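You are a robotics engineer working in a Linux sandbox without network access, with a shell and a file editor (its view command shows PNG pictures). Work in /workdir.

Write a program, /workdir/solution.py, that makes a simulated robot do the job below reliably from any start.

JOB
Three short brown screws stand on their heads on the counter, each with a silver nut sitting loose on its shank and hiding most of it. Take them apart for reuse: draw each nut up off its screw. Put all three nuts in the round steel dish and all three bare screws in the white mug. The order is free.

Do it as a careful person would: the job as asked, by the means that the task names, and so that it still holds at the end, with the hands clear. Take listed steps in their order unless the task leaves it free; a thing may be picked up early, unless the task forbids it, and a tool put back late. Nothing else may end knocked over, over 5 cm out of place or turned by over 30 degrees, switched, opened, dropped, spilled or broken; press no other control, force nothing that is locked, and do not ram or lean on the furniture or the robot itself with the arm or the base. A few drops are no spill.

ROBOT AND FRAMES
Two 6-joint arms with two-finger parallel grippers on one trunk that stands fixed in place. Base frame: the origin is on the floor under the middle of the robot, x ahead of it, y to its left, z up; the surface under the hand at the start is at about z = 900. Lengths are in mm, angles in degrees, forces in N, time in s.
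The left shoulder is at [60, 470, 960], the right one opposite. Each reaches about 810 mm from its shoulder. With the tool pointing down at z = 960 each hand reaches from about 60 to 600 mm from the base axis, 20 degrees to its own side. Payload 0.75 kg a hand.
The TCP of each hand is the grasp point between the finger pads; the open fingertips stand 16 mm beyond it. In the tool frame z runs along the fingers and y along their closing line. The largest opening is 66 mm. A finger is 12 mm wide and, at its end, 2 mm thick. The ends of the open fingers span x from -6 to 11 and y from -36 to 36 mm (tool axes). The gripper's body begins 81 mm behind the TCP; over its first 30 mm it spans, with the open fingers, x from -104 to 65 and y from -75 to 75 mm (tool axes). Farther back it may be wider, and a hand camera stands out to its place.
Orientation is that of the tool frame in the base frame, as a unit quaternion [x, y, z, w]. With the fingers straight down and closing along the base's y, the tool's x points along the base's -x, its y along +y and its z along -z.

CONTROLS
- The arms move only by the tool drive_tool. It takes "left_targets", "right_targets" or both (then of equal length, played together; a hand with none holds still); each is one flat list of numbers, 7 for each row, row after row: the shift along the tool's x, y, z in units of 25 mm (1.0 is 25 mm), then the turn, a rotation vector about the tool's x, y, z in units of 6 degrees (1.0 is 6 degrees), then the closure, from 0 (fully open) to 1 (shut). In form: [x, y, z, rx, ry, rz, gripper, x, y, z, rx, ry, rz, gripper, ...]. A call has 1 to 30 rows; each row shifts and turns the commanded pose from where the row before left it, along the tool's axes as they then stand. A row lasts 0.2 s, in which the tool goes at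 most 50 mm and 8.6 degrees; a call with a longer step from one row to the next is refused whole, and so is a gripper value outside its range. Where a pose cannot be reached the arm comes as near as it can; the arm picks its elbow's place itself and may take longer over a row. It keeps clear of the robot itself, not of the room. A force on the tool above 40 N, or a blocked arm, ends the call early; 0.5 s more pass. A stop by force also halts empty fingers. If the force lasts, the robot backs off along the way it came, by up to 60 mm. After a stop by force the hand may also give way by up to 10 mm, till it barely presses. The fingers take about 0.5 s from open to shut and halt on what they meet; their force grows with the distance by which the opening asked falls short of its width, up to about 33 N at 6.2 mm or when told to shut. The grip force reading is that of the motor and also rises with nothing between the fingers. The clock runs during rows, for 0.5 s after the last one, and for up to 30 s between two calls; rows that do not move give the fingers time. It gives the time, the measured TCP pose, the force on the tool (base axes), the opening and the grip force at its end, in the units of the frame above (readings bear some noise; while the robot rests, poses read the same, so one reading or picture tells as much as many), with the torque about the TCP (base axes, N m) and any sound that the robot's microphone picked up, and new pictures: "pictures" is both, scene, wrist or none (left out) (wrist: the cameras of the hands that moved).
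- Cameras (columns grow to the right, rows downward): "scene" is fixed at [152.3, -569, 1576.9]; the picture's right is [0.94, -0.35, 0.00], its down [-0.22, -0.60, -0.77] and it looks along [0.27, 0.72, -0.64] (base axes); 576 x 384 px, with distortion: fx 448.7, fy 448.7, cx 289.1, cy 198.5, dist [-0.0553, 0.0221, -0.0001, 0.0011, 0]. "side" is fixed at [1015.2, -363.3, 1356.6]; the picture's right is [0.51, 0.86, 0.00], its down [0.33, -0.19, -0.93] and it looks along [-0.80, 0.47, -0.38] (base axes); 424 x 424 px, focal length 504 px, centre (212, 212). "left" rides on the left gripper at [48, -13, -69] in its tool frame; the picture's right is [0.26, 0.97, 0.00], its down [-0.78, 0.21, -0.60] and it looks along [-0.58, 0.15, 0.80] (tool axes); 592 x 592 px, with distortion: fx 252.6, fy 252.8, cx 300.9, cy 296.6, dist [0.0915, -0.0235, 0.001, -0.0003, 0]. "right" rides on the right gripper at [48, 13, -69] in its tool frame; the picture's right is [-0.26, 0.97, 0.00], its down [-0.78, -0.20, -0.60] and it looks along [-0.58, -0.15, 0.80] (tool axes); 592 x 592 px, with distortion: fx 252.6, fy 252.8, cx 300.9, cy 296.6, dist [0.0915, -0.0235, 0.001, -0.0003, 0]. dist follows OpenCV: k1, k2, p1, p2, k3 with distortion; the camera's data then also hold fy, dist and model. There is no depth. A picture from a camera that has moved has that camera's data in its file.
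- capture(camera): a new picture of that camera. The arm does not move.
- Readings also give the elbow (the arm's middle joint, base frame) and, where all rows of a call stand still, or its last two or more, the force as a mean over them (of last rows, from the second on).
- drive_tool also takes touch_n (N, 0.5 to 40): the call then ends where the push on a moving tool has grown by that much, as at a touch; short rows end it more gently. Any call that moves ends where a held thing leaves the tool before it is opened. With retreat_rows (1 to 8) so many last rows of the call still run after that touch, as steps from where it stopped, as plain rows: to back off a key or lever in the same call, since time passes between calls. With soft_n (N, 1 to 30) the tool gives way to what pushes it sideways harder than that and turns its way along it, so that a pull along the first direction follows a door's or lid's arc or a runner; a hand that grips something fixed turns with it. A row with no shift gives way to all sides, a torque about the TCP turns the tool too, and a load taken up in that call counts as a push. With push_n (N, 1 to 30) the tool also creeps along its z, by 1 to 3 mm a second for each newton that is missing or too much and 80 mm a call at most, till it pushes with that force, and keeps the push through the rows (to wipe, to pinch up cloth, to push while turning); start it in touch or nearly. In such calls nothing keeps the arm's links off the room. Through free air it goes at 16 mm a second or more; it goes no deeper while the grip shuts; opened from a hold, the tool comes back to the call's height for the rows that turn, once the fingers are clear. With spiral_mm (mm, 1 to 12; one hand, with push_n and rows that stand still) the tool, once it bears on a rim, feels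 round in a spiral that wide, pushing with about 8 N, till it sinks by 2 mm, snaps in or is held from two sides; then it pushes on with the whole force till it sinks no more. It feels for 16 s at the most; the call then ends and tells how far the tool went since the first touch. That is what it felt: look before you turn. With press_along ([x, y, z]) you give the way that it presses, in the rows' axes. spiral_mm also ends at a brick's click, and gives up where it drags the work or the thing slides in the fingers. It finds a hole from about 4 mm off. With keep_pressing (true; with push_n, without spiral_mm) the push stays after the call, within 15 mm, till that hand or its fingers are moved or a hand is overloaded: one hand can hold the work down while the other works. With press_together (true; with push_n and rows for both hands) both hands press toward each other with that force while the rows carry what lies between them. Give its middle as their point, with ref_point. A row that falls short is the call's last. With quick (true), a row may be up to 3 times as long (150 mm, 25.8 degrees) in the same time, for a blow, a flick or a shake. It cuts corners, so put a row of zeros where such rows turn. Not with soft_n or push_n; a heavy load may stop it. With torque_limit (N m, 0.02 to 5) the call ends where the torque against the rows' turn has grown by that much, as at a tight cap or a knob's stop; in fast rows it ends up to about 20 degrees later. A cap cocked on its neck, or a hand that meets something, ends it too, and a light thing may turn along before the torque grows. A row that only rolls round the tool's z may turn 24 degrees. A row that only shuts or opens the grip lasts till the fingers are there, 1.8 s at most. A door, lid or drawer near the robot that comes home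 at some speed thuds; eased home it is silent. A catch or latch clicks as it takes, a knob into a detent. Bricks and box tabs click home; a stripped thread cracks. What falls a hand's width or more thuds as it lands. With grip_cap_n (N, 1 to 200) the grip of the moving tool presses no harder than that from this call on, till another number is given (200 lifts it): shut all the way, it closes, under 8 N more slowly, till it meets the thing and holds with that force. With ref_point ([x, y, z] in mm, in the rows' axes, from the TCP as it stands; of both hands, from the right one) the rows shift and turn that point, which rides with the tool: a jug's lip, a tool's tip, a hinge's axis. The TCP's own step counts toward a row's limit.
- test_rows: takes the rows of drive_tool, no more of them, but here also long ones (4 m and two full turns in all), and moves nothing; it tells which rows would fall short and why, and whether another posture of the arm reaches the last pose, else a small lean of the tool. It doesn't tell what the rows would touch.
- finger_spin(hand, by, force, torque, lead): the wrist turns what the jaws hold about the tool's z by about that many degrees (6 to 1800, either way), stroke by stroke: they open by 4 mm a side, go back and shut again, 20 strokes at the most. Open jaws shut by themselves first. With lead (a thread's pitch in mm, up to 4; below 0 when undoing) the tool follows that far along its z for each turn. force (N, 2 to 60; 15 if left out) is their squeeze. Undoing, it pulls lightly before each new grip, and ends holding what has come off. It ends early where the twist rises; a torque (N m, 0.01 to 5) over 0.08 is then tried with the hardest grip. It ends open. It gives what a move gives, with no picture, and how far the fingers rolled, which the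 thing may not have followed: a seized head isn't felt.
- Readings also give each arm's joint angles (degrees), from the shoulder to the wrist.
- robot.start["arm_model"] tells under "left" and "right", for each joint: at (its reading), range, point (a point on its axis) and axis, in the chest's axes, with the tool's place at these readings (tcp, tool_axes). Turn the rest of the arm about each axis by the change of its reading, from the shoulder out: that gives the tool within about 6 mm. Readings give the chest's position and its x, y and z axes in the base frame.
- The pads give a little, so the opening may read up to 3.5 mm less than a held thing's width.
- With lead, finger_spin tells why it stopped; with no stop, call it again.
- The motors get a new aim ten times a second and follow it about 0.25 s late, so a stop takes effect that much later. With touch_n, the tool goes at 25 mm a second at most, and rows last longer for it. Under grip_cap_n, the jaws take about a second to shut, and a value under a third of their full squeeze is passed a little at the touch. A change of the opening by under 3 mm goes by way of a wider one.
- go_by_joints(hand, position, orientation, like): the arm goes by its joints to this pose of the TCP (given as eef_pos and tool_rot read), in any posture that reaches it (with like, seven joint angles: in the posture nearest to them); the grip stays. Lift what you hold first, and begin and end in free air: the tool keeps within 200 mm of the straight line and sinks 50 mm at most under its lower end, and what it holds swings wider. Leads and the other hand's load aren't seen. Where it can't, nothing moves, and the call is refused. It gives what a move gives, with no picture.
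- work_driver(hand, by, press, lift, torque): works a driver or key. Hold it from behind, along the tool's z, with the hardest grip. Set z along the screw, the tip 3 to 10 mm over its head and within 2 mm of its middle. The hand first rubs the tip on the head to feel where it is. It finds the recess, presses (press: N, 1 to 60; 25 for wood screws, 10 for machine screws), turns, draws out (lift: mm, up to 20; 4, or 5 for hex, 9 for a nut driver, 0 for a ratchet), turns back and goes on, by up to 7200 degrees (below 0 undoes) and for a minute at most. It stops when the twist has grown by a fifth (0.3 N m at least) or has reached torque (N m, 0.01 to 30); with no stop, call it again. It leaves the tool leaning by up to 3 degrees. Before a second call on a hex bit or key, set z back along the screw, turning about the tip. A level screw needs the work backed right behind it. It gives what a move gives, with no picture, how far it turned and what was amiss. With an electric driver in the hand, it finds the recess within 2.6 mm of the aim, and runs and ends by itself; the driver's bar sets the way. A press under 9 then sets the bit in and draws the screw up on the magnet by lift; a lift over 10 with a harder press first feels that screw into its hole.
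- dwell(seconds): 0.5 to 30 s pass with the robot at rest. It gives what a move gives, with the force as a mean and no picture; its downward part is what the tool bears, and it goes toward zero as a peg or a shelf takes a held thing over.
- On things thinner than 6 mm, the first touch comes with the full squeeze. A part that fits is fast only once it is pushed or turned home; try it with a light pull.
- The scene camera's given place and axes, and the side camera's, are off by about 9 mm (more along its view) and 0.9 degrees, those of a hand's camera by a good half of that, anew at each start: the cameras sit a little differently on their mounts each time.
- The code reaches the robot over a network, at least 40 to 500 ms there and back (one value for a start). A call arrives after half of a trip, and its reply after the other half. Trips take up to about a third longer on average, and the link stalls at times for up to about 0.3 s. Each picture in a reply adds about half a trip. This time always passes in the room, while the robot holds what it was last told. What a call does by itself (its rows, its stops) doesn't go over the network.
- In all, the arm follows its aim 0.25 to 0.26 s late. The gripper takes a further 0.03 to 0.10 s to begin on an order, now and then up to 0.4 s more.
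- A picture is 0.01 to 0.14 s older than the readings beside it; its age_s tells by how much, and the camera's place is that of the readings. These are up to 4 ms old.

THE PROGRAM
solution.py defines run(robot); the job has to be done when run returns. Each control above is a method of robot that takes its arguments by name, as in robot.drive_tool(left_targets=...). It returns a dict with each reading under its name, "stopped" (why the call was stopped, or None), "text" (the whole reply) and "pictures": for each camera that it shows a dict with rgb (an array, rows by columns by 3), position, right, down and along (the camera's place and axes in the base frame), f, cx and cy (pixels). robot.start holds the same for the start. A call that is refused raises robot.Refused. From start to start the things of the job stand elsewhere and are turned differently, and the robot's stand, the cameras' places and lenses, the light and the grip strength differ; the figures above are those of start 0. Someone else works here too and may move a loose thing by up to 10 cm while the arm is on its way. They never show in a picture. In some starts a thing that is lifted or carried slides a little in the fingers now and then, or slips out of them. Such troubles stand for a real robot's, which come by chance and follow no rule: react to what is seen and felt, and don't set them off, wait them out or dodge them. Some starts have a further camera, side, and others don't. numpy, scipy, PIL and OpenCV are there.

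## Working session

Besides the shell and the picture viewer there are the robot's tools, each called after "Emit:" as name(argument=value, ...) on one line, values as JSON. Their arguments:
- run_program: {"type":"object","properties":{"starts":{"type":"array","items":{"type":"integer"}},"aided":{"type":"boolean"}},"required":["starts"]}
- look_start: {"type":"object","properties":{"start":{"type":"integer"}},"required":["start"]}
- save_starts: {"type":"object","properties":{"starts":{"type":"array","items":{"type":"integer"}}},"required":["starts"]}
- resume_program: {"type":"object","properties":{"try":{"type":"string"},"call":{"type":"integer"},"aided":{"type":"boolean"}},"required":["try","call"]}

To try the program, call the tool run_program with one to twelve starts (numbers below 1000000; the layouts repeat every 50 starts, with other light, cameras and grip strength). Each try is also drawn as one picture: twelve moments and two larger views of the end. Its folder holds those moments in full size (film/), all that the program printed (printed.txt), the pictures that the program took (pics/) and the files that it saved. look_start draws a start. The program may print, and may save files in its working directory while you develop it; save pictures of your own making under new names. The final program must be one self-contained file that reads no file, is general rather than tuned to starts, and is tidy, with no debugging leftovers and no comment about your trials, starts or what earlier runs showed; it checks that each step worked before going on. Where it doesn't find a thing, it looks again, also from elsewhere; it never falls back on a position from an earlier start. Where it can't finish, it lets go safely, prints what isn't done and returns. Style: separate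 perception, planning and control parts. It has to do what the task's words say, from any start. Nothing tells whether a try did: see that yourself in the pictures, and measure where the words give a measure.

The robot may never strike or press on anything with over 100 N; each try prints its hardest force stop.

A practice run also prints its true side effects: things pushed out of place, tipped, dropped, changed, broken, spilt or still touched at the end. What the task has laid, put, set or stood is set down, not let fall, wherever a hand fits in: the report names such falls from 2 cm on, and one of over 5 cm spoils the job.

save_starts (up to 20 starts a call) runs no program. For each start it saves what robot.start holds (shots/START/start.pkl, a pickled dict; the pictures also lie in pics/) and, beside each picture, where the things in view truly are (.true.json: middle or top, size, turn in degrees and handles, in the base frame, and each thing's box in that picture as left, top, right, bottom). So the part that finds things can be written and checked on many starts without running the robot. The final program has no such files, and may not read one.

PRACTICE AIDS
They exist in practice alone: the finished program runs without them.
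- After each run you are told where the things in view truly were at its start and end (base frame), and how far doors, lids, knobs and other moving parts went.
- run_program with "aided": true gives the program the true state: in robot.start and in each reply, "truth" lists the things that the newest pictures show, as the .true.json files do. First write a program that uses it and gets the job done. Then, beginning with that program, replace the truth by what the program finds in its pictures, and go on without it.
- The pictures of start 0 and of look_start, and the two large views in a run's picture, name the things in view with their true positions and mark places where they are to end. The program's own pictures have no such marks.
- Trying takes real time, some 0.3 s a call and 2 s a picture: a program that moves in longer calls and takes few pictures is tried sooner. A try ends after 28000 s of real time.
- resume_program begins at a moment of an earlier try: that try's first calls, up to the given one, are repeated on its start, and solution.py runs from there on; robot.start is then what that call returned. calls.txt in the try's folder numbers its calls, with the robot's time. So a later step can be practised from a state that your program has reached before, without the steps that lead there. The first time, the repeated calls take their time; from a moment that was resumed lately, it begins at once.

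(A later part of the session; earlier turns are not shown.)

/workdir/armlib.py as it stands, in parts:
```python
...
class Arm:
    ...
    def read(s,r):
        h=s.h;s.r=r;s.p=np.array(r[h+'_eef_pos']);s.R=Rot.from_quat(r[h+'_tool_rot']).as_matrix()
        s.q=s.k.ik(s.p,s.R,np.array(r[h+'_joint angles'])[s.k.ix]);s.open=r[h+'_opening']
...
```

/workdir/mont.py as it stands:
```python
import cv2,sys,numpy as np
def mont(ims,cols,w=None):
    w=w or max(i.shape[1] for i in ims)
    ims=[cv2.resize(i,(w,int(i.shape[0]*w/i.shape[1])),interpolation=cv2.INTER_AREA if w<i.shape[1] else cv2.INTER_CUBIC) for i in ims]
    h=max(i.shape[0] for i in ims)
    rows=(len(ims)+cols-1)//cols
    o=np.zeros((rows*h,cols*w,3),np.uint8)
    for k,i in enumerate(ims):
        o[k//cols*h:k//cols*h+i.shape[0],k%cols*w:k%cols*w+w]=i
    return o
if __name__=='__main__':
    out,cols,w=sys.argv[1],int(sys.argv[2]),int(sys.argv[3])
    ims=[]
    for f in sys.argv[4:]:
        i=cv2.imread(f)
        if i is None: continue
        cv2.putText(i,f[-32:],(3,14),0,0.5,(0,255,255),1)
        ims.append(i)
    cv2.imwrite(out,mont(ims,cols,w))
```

View /workdir/v/a.png

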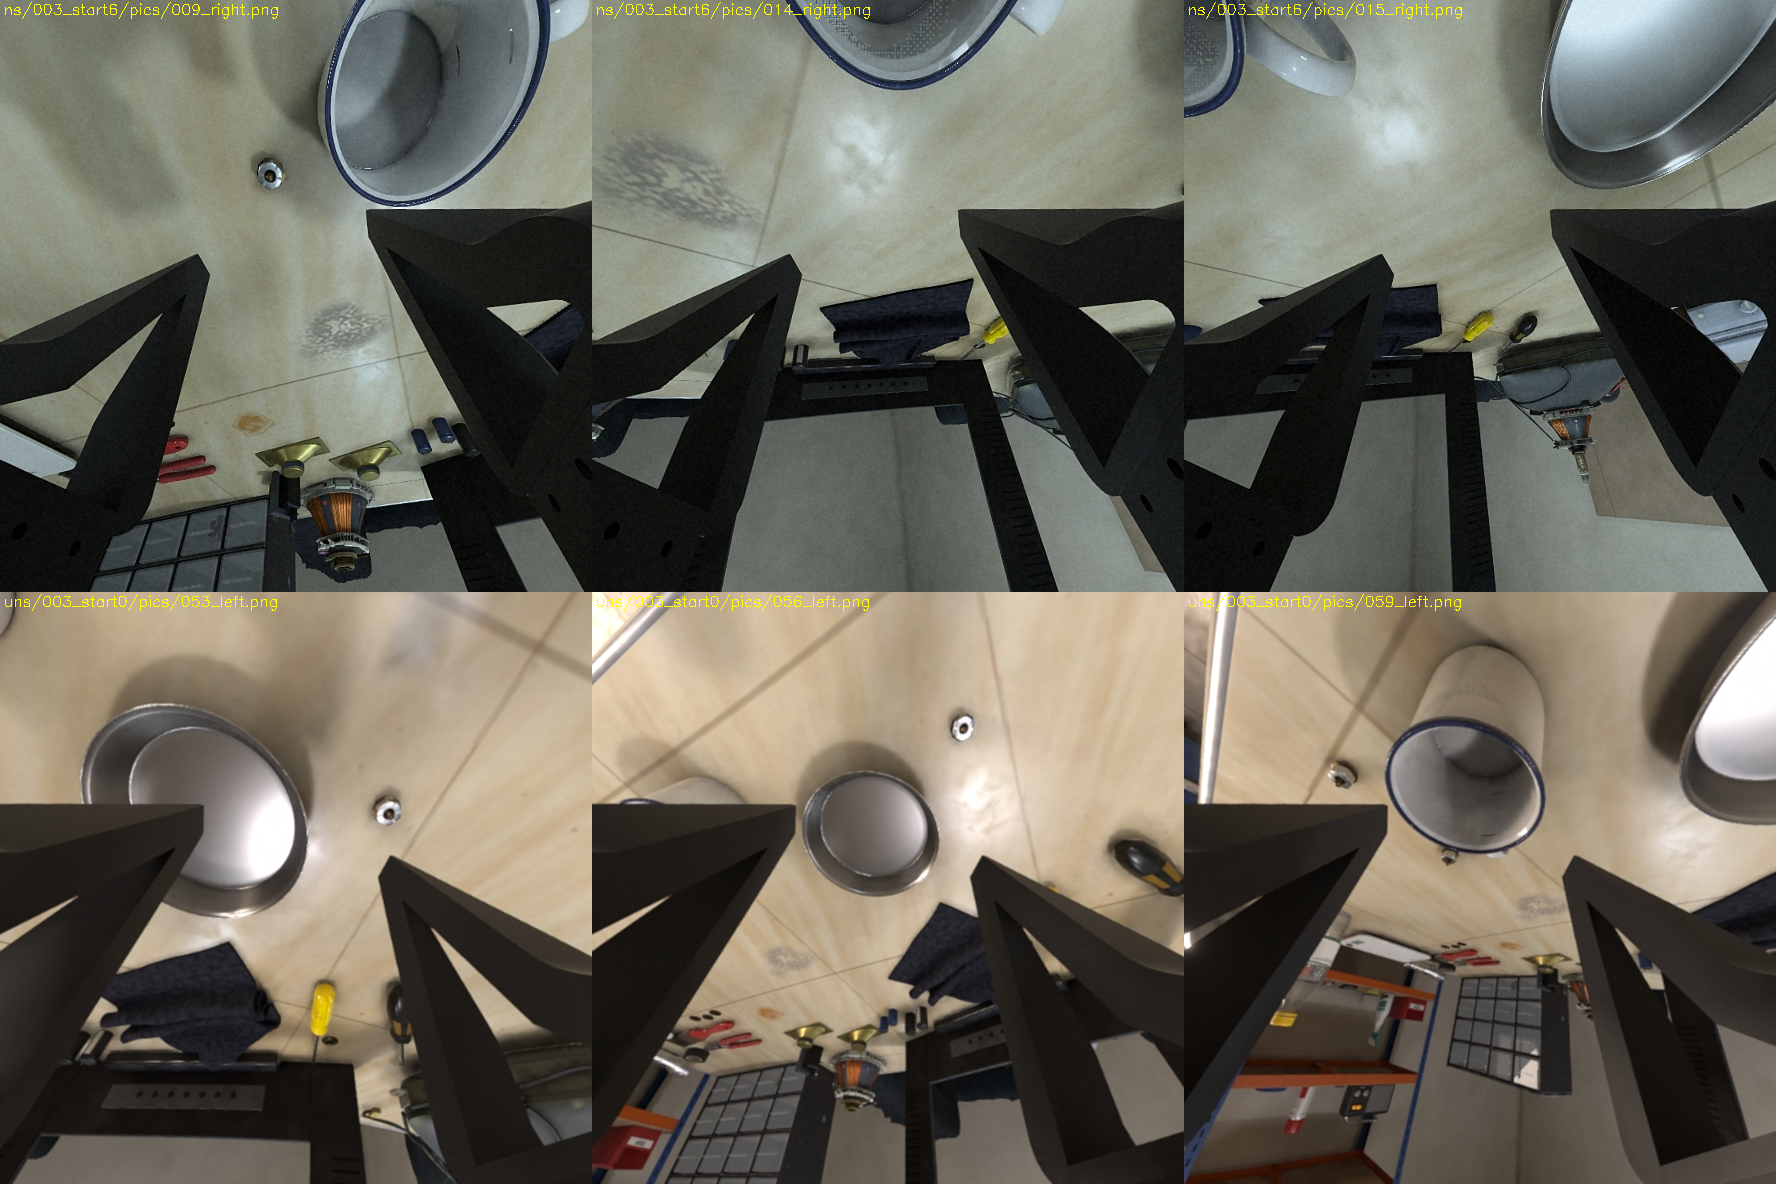

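```bash
cd /workdir; rm -f runs/003_*/log.pkl.bak; mkdir -p src; cat > src/10_geometry.py <<'E'
# ---------------------------------------------------------------- geometry

def turn(rotvec):
    return Rotation.from_rotvec(rotvec, degrees=True).as_matrix()


def turn_of(matrix):
    return Rotation.from_matrix(matrix).as_rotvec(degrees=True)


def frame(x, y, z):
    """The rotation nearest to three rounded axes."""
    u, _, vt = np.linalg.svd(np.array([x, y, z], float).T)
    return u @ vt


def unit(v):
    return v / (norm(v, axis=-1, keepdims=True) + 1e-12)


def wrap(angle, period=360.0):
    return (angle + period / 2) % period - period / 2


def heading(angle):
    a = np.radians(angle)
    return np.stack([np.cos(a), np.sin(a), np.zeros_like(a)], -1)


def bearing(v):
    return np.degrees(np.arctan2(v[1], v[0]))


def above(place, height):
    """The point at a height over the counter, straight above or below a place."""
    return np.array([place[0], place[1], COUNTER + height])


def apart(a, b):
    return norm(np.asarray(a)[..., :2] - np.asarray(b)[..., :2], axis=-1)


def circle(radius, height, count):
    return radius * heading(np.arange(count) * 360 / count) + height * UP


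def lattice(*axes):
    return np.stack(np.meshgrid(*axes, indexing="ij"), -1)


def attitude(yaw, pitch=0.0, roll=0.0):
    """Fingers down and closing across the yaw; pitch swings the tips ahead, roll to the left."""
    return turn([0, 0, yaw]) @ turn([roll, 0, 0]) @ turn([0, -pitch, 0]) @ np.diag([-1.0, 1.0, -1.0])


def finger_outline(opening, length=70.0):
    """Corners of each finger's cross-sections, in tool axes from the pinch point."""
    return np.array([[(x, side * (opening / 2 + y), -d)
                      for d in np.linspace(0, length, 15)
                      for x in (-5 - 0.36 * d, 5 + 0.22 * d)
                      for y in (0, min(2 + 0.44 * d, 24))] for side in (-1, 1)])


class Chain:
    """Kinematics of one arm, from its joint angles to the pinch point between the fingertips."""

    def __init__(self, start, side):
        model = start["arm_model"][side]
        chest = np.array(start["chest position"])
        self.live = [i for i, axis in enumerate(model["axis"]) if np.any(axis)]
        self.zero = np.array(model["at"])[self.live]
        self.limits = np.array(model["range"])[self.live]
        self.points = np.array(model["point"])[self.live] + chest
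        self.axes = unit(np.array(model["axis"])[self.live])
        self.tool = frame(*model["tool_axes"])
        self.tip = np.array(model["tcp"]) + chest + self.tool @ PINCH
        self.shoulder, elbow, wrist = self.points[[1, 2, 4]]
        self.hand_length = norm(self.tip - wrist)
        self.stretch = norm(elbow - self.shoulder) + norm(wrist - elbow) - STRETCH_MARGIN

    def frames(self, joints):
        """Pinch point, tool axes, and each joint's axis with a point on it."""
        rot, shift, axes, points = np.eye(3), np.zeros(3), [], []
        for axis, point, step in zip(self.axes, self.points, turn(self.axes * (joints - self.zero)[:, None])):
            axes.append(rot @ axis)
            points.append(rot @ point + shift)
            shift = shift + rot @ (point - step @ point)
            rot = rot @ step
        return rot @ self.tip + shift, rot @ self.tool, np.array(axes), np.array(points)

    def pose(self, joints):
        return self.frames(joints)[:2]

    def solve(self, tip, rot, joints):
        """The joint angles near the given ones that reach a pose."""
        joints = np.array(joints, float)
        for _ in range(30):
            at, axes_now, axes, points = self.frames(joints)
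            miss = np.r_[tip - at, 200 * np.radians(turn_of(rot @ axes_now.T))]
            if norm(miss) < 0.01:
                break
            jac = np.r_[np.cross(axes, at - points).T, 200 * axes.T]
            step = np.degrees(np.linalg.solve(jac.T @ jac + np.eye(6), jac.T @ miss))
            joints += step * min(1.0, 15 / abs(step).max())
        return joints

    def slack(self, tip, rot):
        """How much farther the wrist could go before the elbow comes close to straight."""
        return self.stretch - norm(tip - self.hand_length * rot[..., 2] - self.shoulder, axis=-1)


E
cat > src/00_head.py <<'E'
"""Draws three nuts off their screws; the nuts go into the dish, the screws into the mug.

Lengths are in mm and angles in degrees, in the robot's base frame unless said otherwise.
"""
from dataclasses import dataclass, field

import cv2
import numpy as np
from numpy.linalg import norm
from scipy.optimize import least_squares
from scipy.spatial.transform import Rotation

UP = np.array([0.0, 0.0, 1.0])
COUNTER = 900.0
PINCH = np.array([3.5, 0.0, 17.5])  # the middle of the fingertips, in the tool frame
FULL_OPENING = 66.0
STRETCH_MARGIN = 20.0


E
cat > src/20_view.py <<'E'
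# -------------------------------------------------------------- perception

def sample(image, pixels):
    """Bilinear values of an image at an array of (column, row) places."""
    flat = pixels.reshape(-1, 2).astype(np.float32)
    padded = np.zeros((-(-len(flat) // 512) * 512, 2), np.float32)
    padded[:len(flat)] = flat
    values = cv2.remap(image, padded.reshape(-1, 512, 2), None, cv2.INTER_LINEAR, borderMode=cv2.BORDER_REPLICATE)
    return values.reshape(len(padded), -1)[:len(flat)].reshape(pixels.shape[:-1] + image.shape[2:])


def blur(image, sigma):
    return cv2.GaussianBlur(image, (0, 0), sigma)


class View:
    """A picture with its camera's pose. `clear` marks the pixels that the fingers don't cover."""

    def __init__(self, picture):
        self.rgb = np.asarray(picture["rgb"], np.float32)
        self.focal = np.array([picture["f"], picture.get("fy", picture["f"])])
        self.centre = np.array([picture["cx"], picture["cy"]])
        self.dist = np.array(picture.get("dist", np.zeros(5)), float)
        self.origin = np.array(picture["position"], float)
        self.axes = frame(picture["right"], picture["down"], picture["along"])
        self.clear = np.zeros(self.rgb.shape[:2], np.float32)
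        self.clear[3:-3, 3:-3] = 1
        logs = np.log(self.rgb + 12)
        self.light = logs.mean(2)
        self.blue = logs[..., 2] - logs[..., 0]

    def pixels(self, local):
        """Where points given in the camera's axes appear; those far out of view land off the picture."""
        depth = np.maximum(local[..., 2], 0.55 * norm(local[..., :2], axis=-1) + 1e-6)
        x, y = local[..., 0] / depth, local[..., 1] / depth
        k1, k2, p1, p2, k3 = self.dist
        r2 = x * x + y * y
        gain = 1 + r2 * (k1 + r2 * (k2 + r2 * k3))
        bent = np.stack([x * gain + 2 * p1 * x * y + p2 * (r2 + 2 * x * x),
                         y * gain + 2 * p2 * x * y + p1 * (r2 + 2 * y * y)], -1)
        return np.where((depth > local[..., 2])[..., None], 10 * bent, bent) * self.focal + self.centre

    def project(self, points):
        return self.pixels((points - self.origin) @ self.axes)

    def silhouette(self, points):
        mask = np.zeros(self.clear.shape, np.uint8)
        cv2.fillConvexPoly(mask, cv2.convexHull(self.project(points).round().astype(np.int32)), 1)
        return mask


def finger_edges(opening, count):
    """Points along the three outline edges at each fingertip, in tool axes from the pinch point."""
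    ends = np.array([[(-3.5, 0, 0), (3.5, 0, 0)],
                     [(-19.46, 4.04, -40), (-5.70, 0.20, -2)],
                     [(5.38, 2.40, -2), (9.39, 11.25, -22)]])
    edges = np.linspace(ends[:, 0], ends[:, 1], count, axis=1) + [0, opening / 2 - 0.08, 0]
    return np.concatenate([edges, edges[:, ::-1] * [1, -1, 1]])


def fit_mount(view, opening, origin, axes):
    """The hand camera's true place and axes on the tool, from the fingers' outline; None if it isn't seen."""
    def outline(edges, error):
        pixels = view.pixels((edges - origin - axes @ error[:3]) @ axes @ turn(error[3:]))
        along = unit(np.gradient(pixels, axis=1))
        return pixels.reshape(-1, 2), (along[..., ::-1] * [1, -1]).reshape(-1, 2)

    grey = view.rgb.mean(2)
    edges = finger_edges(opening, 3)
    outward = outline(edges, np.zeros(6))[1]
    shifts = lattice(np.arange(-14, 15.0), np.arange(-14, 15.0), np.arange(-30, 31.0, 2)).reshape(-1, 3)
    pixels = view.pixels((edges.reshape(-1, 3) - origin) @ axes - shifts[:, None])
    soft = blur(np.minimum(grey, 110), 2)
    contrast = (sample(soft, pixels + 3 * outward) - sample(soft, pixels - 3 * outward)).sum(1)
    error = np.r_[shifts[contrast.argmax()], 0, 0, 0]
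    edges = finger_edges(opening, 10)
    spread = np.array([4, 4, 8, 0.35, 0.35, 0.35])
    for span in (7, 4, 3):
        pixels, outward = outline(edges, error)
        steps = np.arange(-span, span + 0.1, 0.25)
        across = pixels[:, None] + outward[:, None] * steps[:, None]
        rise = sample(grey, across + outward[:, None]) - sample(grey, across - outward[:, None])
        peak = rise.max(1, keepdims=True)
        weight = np.maximum(rise - peak / 2, 1e-6) * (abs(steps - steps[rise.argmax(1), None]) < 2.5)
        seen = pixels + outward * (weight @ steps / weight.sum(1))[:, None]
        sharp = peak[:, 0] > 12

        def misfit(e):
            return np.r_[((outline(edges, e)[0] - seen) * outward).sum(1)[sharp] / 0.25, e / spread]

        fit = least_squares(misfit, error, loss="soft_l1", f_scale=2.0)
        error = fit.x
    if (abs(fit.fun[:-6]) < 2).sum() < 0.85 * len(seen):
        return None
    return origin + axes @ error[:3], axes @ turn(error[3:])


E
cat > src/50_arm.py <<'E'
# ----------------------------------------------------------------- control

class Arm:
    """One arm with its gripper and camera.

    A joint sticks until its command leads it by a dead band, so every move adds that lead on the
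    side to which the joint is to turn. `offsets` are the estimated errors of the joint readings.
    """

    def __init__(self, robot, side):
        self.robot, self.side = robot, side
        self.chain = Chain(robot.start, side)
        self.offsets = np.zeros(6)
        self.band = np.array([0.15, 0.8, 0.4, 0.15, 0.15, 0.12])
        self.lead = np.zeros(6)
        self.closure = 0.0
        self.take_reading(robot.start)
        view = View(robot.start["pictures"][side])
        self.stated_mount = (view.origin - self.tip) @ self.rot, self.rot.T @ view.axes
        self.mount = self.stated_mount

    def take_reading(self, reply):
        rot = Rotation.from_quat(reply[self.side + "_tool_rot"]).as_matrix()
        tip = np.array(reply[self.side + "_eef_pos"]) + rot @ PINCH
        self.joints = self.chain.solve(tip, rot, np.array(reply[self.side + "_joint angles"])[self.chain.live])
        self.opening = reply[self.side + "_opening"]
        self.reply = reply

    @property
    def tip(self):
        return self.chain.pose(self.joints + self.offsets)[0]

    @property
    def rot(self):
        return self.chain.pose(self.joints + self.offsets)[1]

    def look(self):
        view = View(self.robot.capture(camera=self.side)["pictures"][self.side])
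        read_tip = self.chain.pose(self.joints)[0]
        view.joints = self.chain.solve(read_tip, view.axes @ self.stated_mount[1].T, self.joints)
        view.arm, view.opening = self, self.opening
        self.place_view(view)
        tip, rot = self.chain.pose(view.joints + self.offsets)
        for finger in finger_outline(self.opening):
            view.clear[cv2.dilate(view.silhouette(tip + finger @ rot.T), np.ones((5, 5))) > 0] = 0
        return view

    def place_view(self, view):
        tip, rot = self.chain.pose(view.joints + self.offsets)
        view.origin, view.axes = tip + rot @ self.mount[0], rot @ self.mount[1]
        view.offsets = self.offsets.copy()

    def drive(self, rows, **options):
        targets = [float(value) for row in rows for value in (*row, self.closure)]
        self.take_reading(self.robot.drive_tool(**{self.side + "_targets": targets}, **options))
        if self.reply["stopped"]:
            self.lead = np.zeros(6)
        return not self.reply["stopped"]

    def grip(self, opening):
        self.closure = 1 - opening / FULL_OPENING
        self.drive(np.zeros((2, 6)))

    def move(self, tip, rot=None, step=30.0, **options):
        """Goes along a straight line, `step` mm to a row; False if the move was stopped."""
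        tip0, rot0 = self.tip, self.rot
        swing = np.zeros(3) if rot is None else turn_of(rot0.T @ rot)
        length = norm(tip - tip0)
        count = int(max(1, np.ceil(length / step), np.ceil(norm(swing) / 6)))
        if count > 24:
            return (self.move((tip + tip0) / 2, rot0 @ turn(swing / 2), step, **options)
                    and self.move(tip, rot0 @ turn(swing), step, **options))
        shares = np.arange(1, count + 1) / count
        if length / count > 10:
            shares = np.r_[0.3 / count, shares[:-1], 1 - 0.35 / count, 1 - 0.1 / count, 1]
        joints, lead, commands = self.joints, self.lead, [self.joints + self.lead]
        for share in shares:
            goal = self.chain.solve(tip0 + share * (tip - tip0), rot0 @ turn(share * swing), joints + self.offsets) - self.offsets
            turning = abs(goal - joints) > 0.04
            lead = np.where(turning, self.band * np.sign(goal - joints), lead)
            if len(commands) == 1:
                commands.append(joints + lead)
            joints = np.where(turning, goal, joints)
            commands.append(joints + lead)
        poses = [self.chain.pose(command) for command in commands]
        rows = [np.r_[((b - a) @ ra - ra.T @ rb @ PINCH + PINCH) / 25, turn_of(ra.T @ rb) / 6]
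                for (a, ra), (b, rb) in zip(poses, poses[1:])]
        before, lead_before = self.joints, self.lead
        if not self.drive(rows + [np.zeros(6)], **options):
            return False
        short = (joints - self.joints) * np.sign(lead)
        if length < 60 and norm(swing) < 10:
            self.band = np.clip(self.band + 0.2 * short * (lead * lead_before < 0), 0.05, 1.6)
        moved = abs(self.joints - before) > 0.12
        self.lead = np.where(moved, self.band * np.sign(lead), np.clip(commands[-1] - self.joints, -self.band, self.band))
        return True


E
cat > src/dev_log.py <<'E'
# ---- development logging
import pickle as _pk, traceback as _tb, time as _time
np.set_printoptions(suppress=True, linewidth=250, precision=2)
_LOG = open('log.txt', 'w'); _VIEWS = []; _MOVES = []
def log(*a): print(*a, file=_LOG, flush=True)
_look, _move, _grip = Arm.look, Arm.move, Arm.grip
def look(self):
    cap = self.robot.capture; got = {}
    class R:
        def capture(_, **k): got.update(cap(**k)); return got
    robot, self.robot = self.robot, R()
    try: v = _look(self)
    finally: self.robot = robot
    pic = dict(got['pictures'][self.side]); pic['rgb'] = cv2.imencode('.png', pic['rgb'][..., ::-1])[1]
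    v.n = len(_VIEWS)
    _VIEWS.append(dict(pic=pic, side=self.side, joints=v.joints, offsets=v.offsets, origin=v.origin, axes=v.axes, opening=v.opening, mount=self.mount,
                       tip=self.tip, rot=self.rot, truth=got.get('truth'), t=self.reply['t']))
    log('   view', v.n, self.side)
    return v
def move(self, tip, rot=None, *a, **k):
    q0, l0, b0 = self.joints, self.lead, self.band
    goal = self.chain.solve(tip, self.rot if rot is None else rot, q0 + self.offsets) - self.offsets
    ok = _move(self, tip, rot, *a, **k); r = self.reply
    _MOVES.append(dict(side=self.side, q0=q0, l0=l0, b0=b0, goal=goal, q=self.joints, ok=ok, err=self.tip - tip))
    log('   move', self.side[0], 't', r['t'], np.round(tip, 1), 'err', np.round(self.tip - tip, 1), 'F', r[self.side + '_contact_force'], 'op', self.opening, r['stopped'] or '', [(k, v) for k, v in r.items() if 'sound' in k or 'heard' in k] or '')
    return ok
def grip(self, *a, **k):
    o = _grip(self, *a, **k); r = self.reply
    log('   grip', self.side[0], 't', r['t'], a, self.opening, r[self.side + '_grasp_force'], np.round(self.tip, 1), r['stopped'] or '', [(k, v) for k, v in r.items() if 'sound' in k or 'heard' in k] or '')
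    return o
Arm.look, Arm.move, Arm.grip = look, move, grip
_run = run
def run(robot):
    try: _run(robot)
    finally:
        log('cpu', _time.process_time())
        _pk.dump((robot.start, _VIEWS, _MOVES), open('log.pkl', 'wb'))
E
cat > exp1.py <<'E'
def run(robot):
    A={s:Arm(robot,s) for s in ('left','right')}
    T={(t['name'],tuple(t['centre'])):t for t in robot.start['truth']}
    for s,g in (('left',1),('right',-1)):
        A[s].move(np.array([330,g*330,1140.]),attitude(0,15))
    for s,g in (('left',1),('right',-1)):
        a=A[s];v=a.look();m=fit_mount(v,a.opening,*a.stated_mount);log(s,m and m[0])
        if m:a.mount=m
        for p,pitch in (([335,g*110,1130.],15),([430,g*130,1130.],30),([430,g*330,1130.],30)):
            a.move(np.array(p),attitude(0,pitch));log(a.chain.slack(a.tip,a.rot));v=a.look();m=fit_mount(v,a.opening,*a.stated_mount);log(s,m and m[0])
            if m:a.mount=m
        for (n,c),t in T.items():
            if n=='nut' and c[1]*g>0:
                yaw=bearing(np.array(c)-a.chain.shoulder)
                for h,dy in ((110,0),(75,0),(45,0)):
                    pitch=next(p for p in range(0,60,3) if a.chain.slack(above(c,h),attitude(yaw,p))>0)
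                    a.move(above(c,h),attitude(yaw,pitch),touch_n=30) if h<100 else a.move(above(c,h),attitude(yaw,pitch))
                    a.look()
                    if h==110:a.grip(36)
                pitch=next(p for p in range(0,60,3) if a.chain.slack(above(c,110),attitude(yaw,p))>0)
                a.move(above(c,110),attitude(yaw,pitch));a.grip(66)
        a.move(np.array([330,g*330,1140.]),attitude(0,15))
E
cat src/00* src/10* src/20* src/50* exp1.py src/dev_log.py > solution.py; python3 -m py_compile solution.py
```

```text
(no output)
```

Emit:
run_program(starts=[2,3,4,5,6,7,8,11], aided=true)

```text
start 2: the program ran to its end; ended at 75 s after 45 calls; force stops 0; side effects: none; picture: runs/004_start2/film.png
truly, at the start (base frame, mm): nut middle [440.0, -210.0, 910.0], turned -90.0 degrees; steel parts dish middle [353.0, 73.0, 921.0], turned -70.0 degrees; tube screw middle [440.0, -210.0, 911.0], turned -90.0 degrees; enamel mug middle [393.0, -115.0, 940.0], turned 12.0 degrees; nut middle [310.0, -200.0, 910.0], turned -90.0 degrees; tube screw middle [310.0, -200.0, 911.0], turned -90.0 degrees; nut middle [400.0, 210.0, 910.0], turned -90.0 degrees; tube screw middle [400.0, 210.0, 911.0], turned -90.0 degrees
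truly, at the end (base frame, mm): nut middle [440.0, -210.0, 910.0], turned -90.0 degrees; steel parts dish middle [353.0, 73.0, 921.0], turned -70.0 degrees; tube screw middle [440.0, -210.0, 911.0], turned -90.0 degrees; enamel mug middle [393.0, -115.0, 940.0], turned 12.0 degrees; nut middle [310.0, -200.0, 910.0], turned -90.0 degrees; tube screw middle [310.0, -200.0, 911.0], turned -90.0 degrees; nut middle [400.0, 210.0, 910.0], turned -90.0 degrees; tube screw middle [400.0, 210.0, 911.0], turned -90.0 degrees; water bottle middle [440.0, -605.0, 1006.0], turned -90.0 degrees; flat screwdriver middle [677.0, 387.0, 912.0], turned 32.0 degrees; cross-head screwdriver middle [726.0, 280.0, 913.0], turned 16.0 degrees

start 3: the program ran to its end; ended at 68 s after 45 calls; force stops 0; side effects: none; picture: runs/004_start3/film.png
truly, at the start (base frame, mm): nut middle [490.0, -160.0, 910.0], turned -90.0 degrees; steel parts dish middle [370.0, 125.0, 921.0], turned -34.0 degrees; tube screw middle [490.0, -160.0, 911.0], turned -90.0 degrees; enamel mug middle [375.0, -46.0, 940.0], turned -13.0 degrees; nut middle [360.0, -150.0, 910.0], turned -90.0 degrees; tube screw middle [360.0, -150.0, 911.0], turned -90.0 degrees; nut middle [450.0, 260.0, 910.0], turned -90.0 degrees; tube screw middle [450.0, 260.0, 911.0], turned -90.0 degrees; kettle lid middle [378.0, -705.0, 1037.0], turned 180.0 degrees; stove kettle middle [395.0, -705.0, 1012.0], turned 180.0 degrees; lid middle [490.0, -555.0, 1110.0], turned -90.0 degrees; water bottle middle [490.0, -555.0, 1006.0], turned -90.0 degrees
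truly, at the end (base frame, mm): nut middle [490.0, -160.0, 910.0], turned -90.0 degrees; steel parts dish middle [370.0, 125.0, 921.0], turned -34.0 degrees; tube screw middle [490.0, -160.0, 911.0], turned -90.0 degrees; enamel mug middle [375.0, -46.0, 940.0], turned -13.0 degrees; nut middle [360.0, -150.0, 910.0], turned -90.0 degrees; tube screw middle [360.0, -150.0, 911.0], turned -90.0 degrees; nut middle [450.0, 260.0, 910.0], turned -90.0 degrees; tube screw middle [450.0, 260.0, 911.0], turned -90.0 degrees; lid middle [490.0, -555.0, 1110.0], turned -90.0 degrees; water bottle middle [490.0, -555.0, 1006.0], turned -90.0 degrees; kettle lid middle [378.0, -705.0, 1037.0], turned 180.0 degrees; stove kettle middle [395.0, -705.0, 1012.0], turned 180.0 degrees; flat screwdriver middle [727.0, 437.0, 912.0], turned 32.0 degrees

start 4: the program ran to its end; ended at 74 s after 45 calls; force stops 0; side effects: none; picture: runs/004_start4/film.png
truly, at the start (base frame, mm): nut middle [540.0, -210.0, 910.0], turned -90.0 degrees; steel parts dish middle [584.0, 56.0, 921.0], turned -1.0 degrees; tube screw middle [540.0, -210.0, 911.0], turned -90.0 degrees; enamel mug middle [433.0, 24.0, 940.0], turned 80.0 degrees; nut middle [410.0, -200.0, 910.0], turned -90.0 degrees; tube screw middle [410.0, -200.0, 911.0], turned -90.0 degrees; nut middle [500.0, 210.0, 910.0], turned -90.0 degrees; tube screw middle [500.0, 210.0, 911.0], turned -90.0 degrees
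truly, at the end (base frame, mm): nut middle [540.0, -210.0, 910.0], turned -90.0 degrees; steel parts dish middle [584.0, 56.0, 921.0], turned -1.0 degrees; tube screw middle [540.0, -210.0, 911.0], turned -90.0 degrees; enamel mug middle [433.0, 24.0, 940.0], turned 80.0 degrees; nut middle [410.0, -200.0, 910.0], turned -90.0 degrees; tube screw middle [410.0, -200.0, 911.0], turned -90.0 degrees; nut middle [500.0, 210.0, 910.0], turned -90.0 degrees; tube screw middle [500.0, 210.0, 911.0], turned -90.0 degrees; water bottle middle [540.0, -605.0, 1006.0], turned -90.0 degrees

start 5: the program ran to its end; ended at 88 s after 45 calls; force stops 0; side effects: none; picture: runs/004_start5/film.png
truly, at the start (base frame, mm): nut middle [540.0, -160.0, 910.0], turned -90.0 degrees; steel parts dish middle [432.0, 143.0, 921.0], turned -103.0 degrees; tube screw middle [540.0, -160.0, 911.0], turned -90.0 degrees; enamel mug middle [412.0, -55.0, 940.0], turned -40.0 degrees; nut middle [410.0, -150.0, 910.0], turned -90.0 degrees; tube screw middle [410.0, -150.0, 911.0], turned -90.0 degrees; nut middle [500.0, 260.0, 910.0], turned -90.0 degrees; tube screw middle [500.0, 260.0, 911.0], turned -90.0 degrees; kettle lid middle [428.0, -705.0, 1037.0], turned 180.0 degrees; stove kettle middle [445.0, -705.0, 1012.0], turned 180.0 degrees; lid middle [540.0, -555.0, 1110.0], turned -90.0 degrees; water bottle middle [540.0, -555.0, 1006.0], turned -90.0 degrees
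truly, at the end (base frame, mm): nut middle [540.0, -160.0, 910.0], turned -90.0 degrees; steel parts dish middle [432.0, 143.0, 921.0], turned -103.0 degrees; tube screw middle [540.0, -160.0, 911.0], turned -90.0 degrees; enamel mug middle [412.0, -55.0, 940.0], turned -40.0 degrees; nut middle [410.0, -150.0, 910.0], turned -90.0 degrees; tube screw middle [410.0, -150.0, 911.0], turned -90.0 degrees; nut middle [500.0, 260.0, 910.0], turned -90.0 degrees; tube screw middle [500.0, 260.0, 911.0], turned -90.0 degrees; lid middle [540.0, -555.0, 1110.0], turned -90.0 degrees; water bottle middle [540.0, -555.0, 1006.0], turned -90.0 degrees; kettle lid middle [428.0, -705.0, 1037.0], turned 180.0 degrees; stove kettle middle [445.0, -705.0, 1012.0], turned 180.0 degrees

start 6: the program ran to its end; ended at 72 s after 45 calls; force stops 0; side effects: none; picture: runs/004_start6/film.png
truly, at the start (base frame, mm): nut middle [440.0, -160.0, 910.0], turned -90.0 degrees; steel parts dish middle [306.0, 120.0, 921.0], turned -81.0 degrees; tube screw middle [440.0, -160.0, 911.0], turned -90.0 degrees; enamel mug middle [423.0, -61.0, 940.0], turned 97.0 degrees; nut middle [310.0, -150.0, 910.0], turned -90.0 degrees; tube screw middle [310.0, -150.0, 911.0], turned -90.0 degrees; nut middle [400.0, 260.0, 910.0], turned -90.0 degrees; tube screw middle [400.0, 260.0, 911.0], turned -90.0 degrees
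truly, at the end (base frame, mm): nut middle [440.0, -160.0, 910.0], turned -90.0 degrees; steel parts dish middle [306.0, 120.0, 921.0], turned -81.0 degrees; tube screw middle [440.0, -160.0, 911.0], turned -90.0 degrees; enamel mug middle [423.0, -61.0, 940.0], turned 97.0 degrees; nut middle [310.0, -150.0, 910.0], turned -90.0 degrees; tube screw middle [310.0, -150.0, 911.0], turned -90.0 degrees; nut middle [400.0, 260.0, 910.0], turned -90.0 degrees; tube screw middle [400.0, 260.0, 911.0], turned -90.0 degrees; lid middle [440.0, -555.0, 1110.0], turned -90.0 degrees; water bottle middle [440.0, -555.0, 1006.0], turned -90.0 degrees; kettle lid middle [328.0, -705.0, 1037.0], turned 180.0 degrees; flat screwdriver middle [677.0, 437.0, 912.0], turned 32.0 degrees; stove kettle middle [345.0, -705.0, 1012.0], turned 180.0 degrees; cross-head screwdriver middle [726.0, 330.0, 913.0], turned 16.0 degrees

start 7: the program ran to its end; ended at 81 s after 45 calls; force stops 0; side effects: none; picture: runs/004_start7/film.png
truly, at the start (base frame, mm): nut middle [490.0, -210.0, 910.0], turned -90.0 degrees; steel parts dish middle [489.0, 98.0, 921.0], turned 180.0 degrees; tube screw middle [490.0, -210.0, 911.0], turned -90.0 degrees; enamel mug middle [410.0, -83.0, 940.0], turned -19.0 degrees; nut middle [360.0, -200.0, 910.0], turned -90.0 degrees; tube screw middle [360.0, -200.0, 911.0], turned -90.0 degrees; nut middle [450.0, 210.0, 910.0], turned -90.0 degrees; tube screw middle [450.0, 210.0, 911.0], turned -90.0 degrees
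truly, at the end (base frame, mm): nut middle [490.0, -210.0, 910.0], turned -90.0 degrees; steel parts dish middle [489.0, 98.0, 921.0], turned 180.0 degrees; tube screw middle [490.0, -210.0, 911.0], turned -90.0 degrees; enamel mug middle [410.0, -83.0, 940.0], turned -19.0 degrees; nut middle [360.0, -200.0, 910.0], turned -90.0 degrees; tube screw middle [360.0, -200.0, 911.0], turned -90.0 degrees; nut middle [450.0, 210.0, 910.0], turned -90.0 degrees; tube screw middle [450.0, 210.0, 911.0], turned -90.0 degrees; water bottle middle [490.0, -605.0, 1006.0], turned -90.0 degrees; flat screwdriver middle [727.0, 387.0, 912.0], turned 32.0 degrees

start 8: the program ran to its end; ended at 73 s after 45 calls; force stops 0; side effects: none; picture: runs/004_start8/film.png
truly, at the start (base frame, mm): nut middle [490.0, -260.0, 910.0], turned -90.0 degrees; steel parts dish middle [491.0, 31.0, 921.0], turned -122.0 degrees; tube screw middle [490.0, -260.0, 911.0], turned -90.0 degrees; enamel mug middle [535.0, -163.0, 940.0], turned -82.0 degrees; nut middle [360.0, -250.0, 910.0], turned -90.0 degrees; tube screw middle [360.0, -250.0, 911.0], turned -90.0 degrees; nut middle [450.0, 160.0, 910.0], turned -90.0 degrees; tube screw middle [450.0, 160.0, 911.0], turned -90.0 degrees
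truly, at the end (base frame, mm): nut middle [490.0, -260.0, 910.0], turned -90.0 degrees; steel parts dish middle [491.0, 31.0, 921.0], turned -122.0 degrees; tube screw middle [490.0, -260.0, 911.0], turned -90.0 degrees; enamel mug middle [535.0, -163.0, 940.0], turned -82.0 degrees; nut middle [360.0, -250.0, 910.0], turned -90.0 degrees; tube screw middle [360.0, -250.0, 911.0], turned -90.0 degrees; nut middle [450.0, 160.0, 910.0], turned -90.0 degrees; tube screw middle [450.0, 160.0, 911.0], turned -90.0 degrees; water bottle middle [490.0, -655.0, 1006.0], turned -90.0 degrees; flat screwdriver middle [727.0, 337.0, 912.0], turned 32.0 degrees

start 11: the program ran to its end; ended at 81 s after 45 calls; force stops 0; side effects: none; picture: runs/004_start11/film.png
truly, at the start (base frame, mm): nut middle [490.0, -210.0, 910.0], turned -90.0 degrees; steel parts dish middle [487.0, 85.0, 921.0], turned 109.0 degrees; tube screw middle [490.0, -210.0, 911.0], turned -90.0 degrees; enamel mug middle [441.0, -95.0, 940.0], turned 80.0 degrees; nut middle [360.0, -200.0, 910.0], turned -90.0 degrees; tube screw middle [360.0, -200.0, 911.0], turned -90.0 degrees; nut middle [450.0, 210.0, 910.0], turned -90.0 degrees; tube screw middle [450.0, 210.0, 911.0], turned -90.0 degrees
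truly, at the end (base frame, mm): nut middle [490.0, -210.0, 910.0], turned -90.0 degrees; steel parts dish middle [487.0, 85.0, 921.0], turned 109.0 degrees; tube screw middle [490.0, -210.0, 911.0], turned -90.0 degrees; enamel mug middle [441.0, -95.0, 940.0], turned 80.0 degrees; nut middle [360.0, -200.0, 910.0], turned -90.0 degrees; tube screw middle [360.0, -200.0, 911.0], turned -90.0 degrees; nut middle [450.0, 210.0, 910.0], turned -90.0 degrees; tube screw middle [450.0, 210.0, 911.0], turned -90.0 degrees; water bottle middle [490.0, -605.0, 1006.0], turned -90.0 degrees; flat screwdriver middle [727.0, 387.0, 912.0], turned 32.0 degrees
```

```bash
cd /workdir; grep -hE "^(left|right)" runs/004_start{2,3,5}/log.txt | paste - - - - ; grep -c None runs/004_*/log.txt | tr '\n' ' '; grep move runs/004_start5/log.txt | sed -n '4,16p' | cut -c1-110
cat > dev.py <<'E'
import glob,pickle,sys,cv2,numpy as np
from mont import mont
for f in sorted(glob.glob('/workdir/src/[0-9]*.py')): exec(compile(open(f).read(),f,'exec'))
np.set_printoptions(suppress=True, linewidth=250, precision=2)
def load(d,only=None):
    start,V,M=pickle.load(open(d+'/log.pkl','rb'));out=[]
    for n,r in enumerate(V):
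        if only is not None and not (only(r) if callable(only) else n in only): continue
        p=dict(r['pic']);p['rgb']=cv2.imdecode(p['rgb'],1)[...,::-1];v=View(p)
        for k in r:
            if k!='pic':setattr(v,k,r[k])
        v.n=n;v.run=d
        for f in finger_outline(v.opening): v.clear[cv2.dilate(v.silhouette(v.tip+f@v.rot.T),np.ones((5,5)))>0]=0
        out.append(v)
    return start,out,M
def bgr(v): return np.ascontiguousarray(v.rgb[...,::-1]).astype('u1')
def crop(v,P,half=18,size=240,pts=None,text=None):
    u=v.project(np.array(P,float));s=size/(2*half*v.focal[0]/((P-v.origin)@v.axes[:,2]))
    M=np.array([[s,0,size/2-s*u[0]],[0,s,size/2-s*u[1]]]);im=cv2.warpAffine(bgr(v),M,(size,size),flags=cv2.INTER_CUBIC)
    if pts is not None:
        for q in v.project(pts.reshape(-1,3))*s+M[:,2]: cv2.circle(im,(int(q[0]*16),int(q[1]*16)),12,(0,0,255),-1,cv2.LINE_AA,4)
    if text:
        for i,t in enumerate(text.split('\n')):cv2.putText(im,t,(2,12+13*i),0,.42,(255,0,0),1,cv2.LINE_AA)
    return im
E
python3 -c "
from dev import *
ims=[];sv=[]
for d in sorted(glob.glob('runs/004_*')):
  s,V,M=load(d)
  for v in V:
    if v.tip[2]<955: ims.append(crop(v,above(v.tip,10),26))
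  if d[-1] in '35':
    for v in V[:8]:
      im=bgr(v);cv2.drawContours(im,cv2.findContours((v.clear>0).astype('u1'),1,1)[0],-1,(0,255,0),1);sv.append(im)
cv2.imwrite('v/a.png',mont(ims,8));cv2.imwrite('v/b.png',mont(sv[:8],4,440))
"
```

```text
left [ 42.89 -14.47 -84.58]	left [ 43.06 -14.39 -84.55]	left None	left None
right [ 41.58   8.8  -79.45]	right [ 41.5    8.87 -79.42]	right None	right None
left [ 43.97 -15.59 -89.88]	left [ 43.93 -15.73 -89.87]	left None	left None
right [ 49.39  15.15 -88.98]	right [ 49.61  15.04 -88.86]	right [ 49.66  15.02 -88.84]	right [ 49.54  15.07 -88.9 ]
left [ 44.01 -14.7  -79.47]	left [ 44.05 -14.89 -79.4 ]	left None	left None
right [ 39.12  16.13 -84.37]	right [ 39.09  16.18 -84.36]	right [ 39.08  16.01 -84.49]	right [ 39.05  16.12 -84.43]
runs/004_start11/log.txt:4 runs/004_start2/log.txt:4 runs/004_start3/log.txt:2 runs/004_start4/log.txt:4 runs/004_start5/log.txt:2 runs/004_start6/log.txt:3 runs/004_start7/log.txt:4 runs/004_start8/log.txt:3    move l t 14.9 [ 430.  130. 1130.] err [-0.2  0.1 -3.7] F [14.1, -20.4, 13.9] op 65.9  
   move l t 18.9 [ 430.  330. 1130.] err [-1.3  1.8  1.9] F [12.4, -8.8, 10.3] op 65.9  
   move l t 22.9 [ 500.  260. 1010.] err [ 1.6 -1.3 -1.8] F [-22.2, 11.0, -8.8] op 65.9  
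   move l t 27.8 [500. 260. 975.] err [ 0.3 -0.3 -4.2] F [24.7, -11.1, 6.0] op 36.0  
   move l t 30.7 [500. 260. 945.] err [ 0.1  2.3 -0.2] F [22.5, -11.3, 4.4] op 36.0  
   move l t 33.7 [ 500.  260. 1010.] err [-0.1 -0.3 -0.7] F [-19.2, 9.7, -9.8] op 36.0  
   move l t 38.6 [ 330.  330. 1140.] err [-2.9  3.5  4.1] F [11.6, -4.2, 7.7] op 65.9  
   move r t 42.8 [ 335. -110. 1130.] err [ 0.4  1.5 -0.5] F [-10.5, -18.8, -14.5] op 65.9  
   move r t 46.1 [ 430. -130. 1130.] err [-0.3  1.5 -4.8] F [2.3, 6.1, 9.0] op 65.9  
   move r t 50.1 [ 430. -330. 1130.] err [ 0.3 -0.3 -2.5] F [11.9, 8.2, 8.2] op 65.9  
   move r t 54.2 [ 540. -160. 1010.] err [2.1 0.2 0.9] F [-23.0, -15.5, -9.8] op 65.9  
   move r t 59.1 [ 540. -160.  975.] err [ 0.  -0.4  0.5] F [-23.8, -15.4, -9.1] op 36.0  
   move r t 62.4 [ 540. -160.  945.] err [ 1.2 -1.1  0.6] F [11.3, 7.7, 4.7] op 36.0 stopped in row 7 (right h
```

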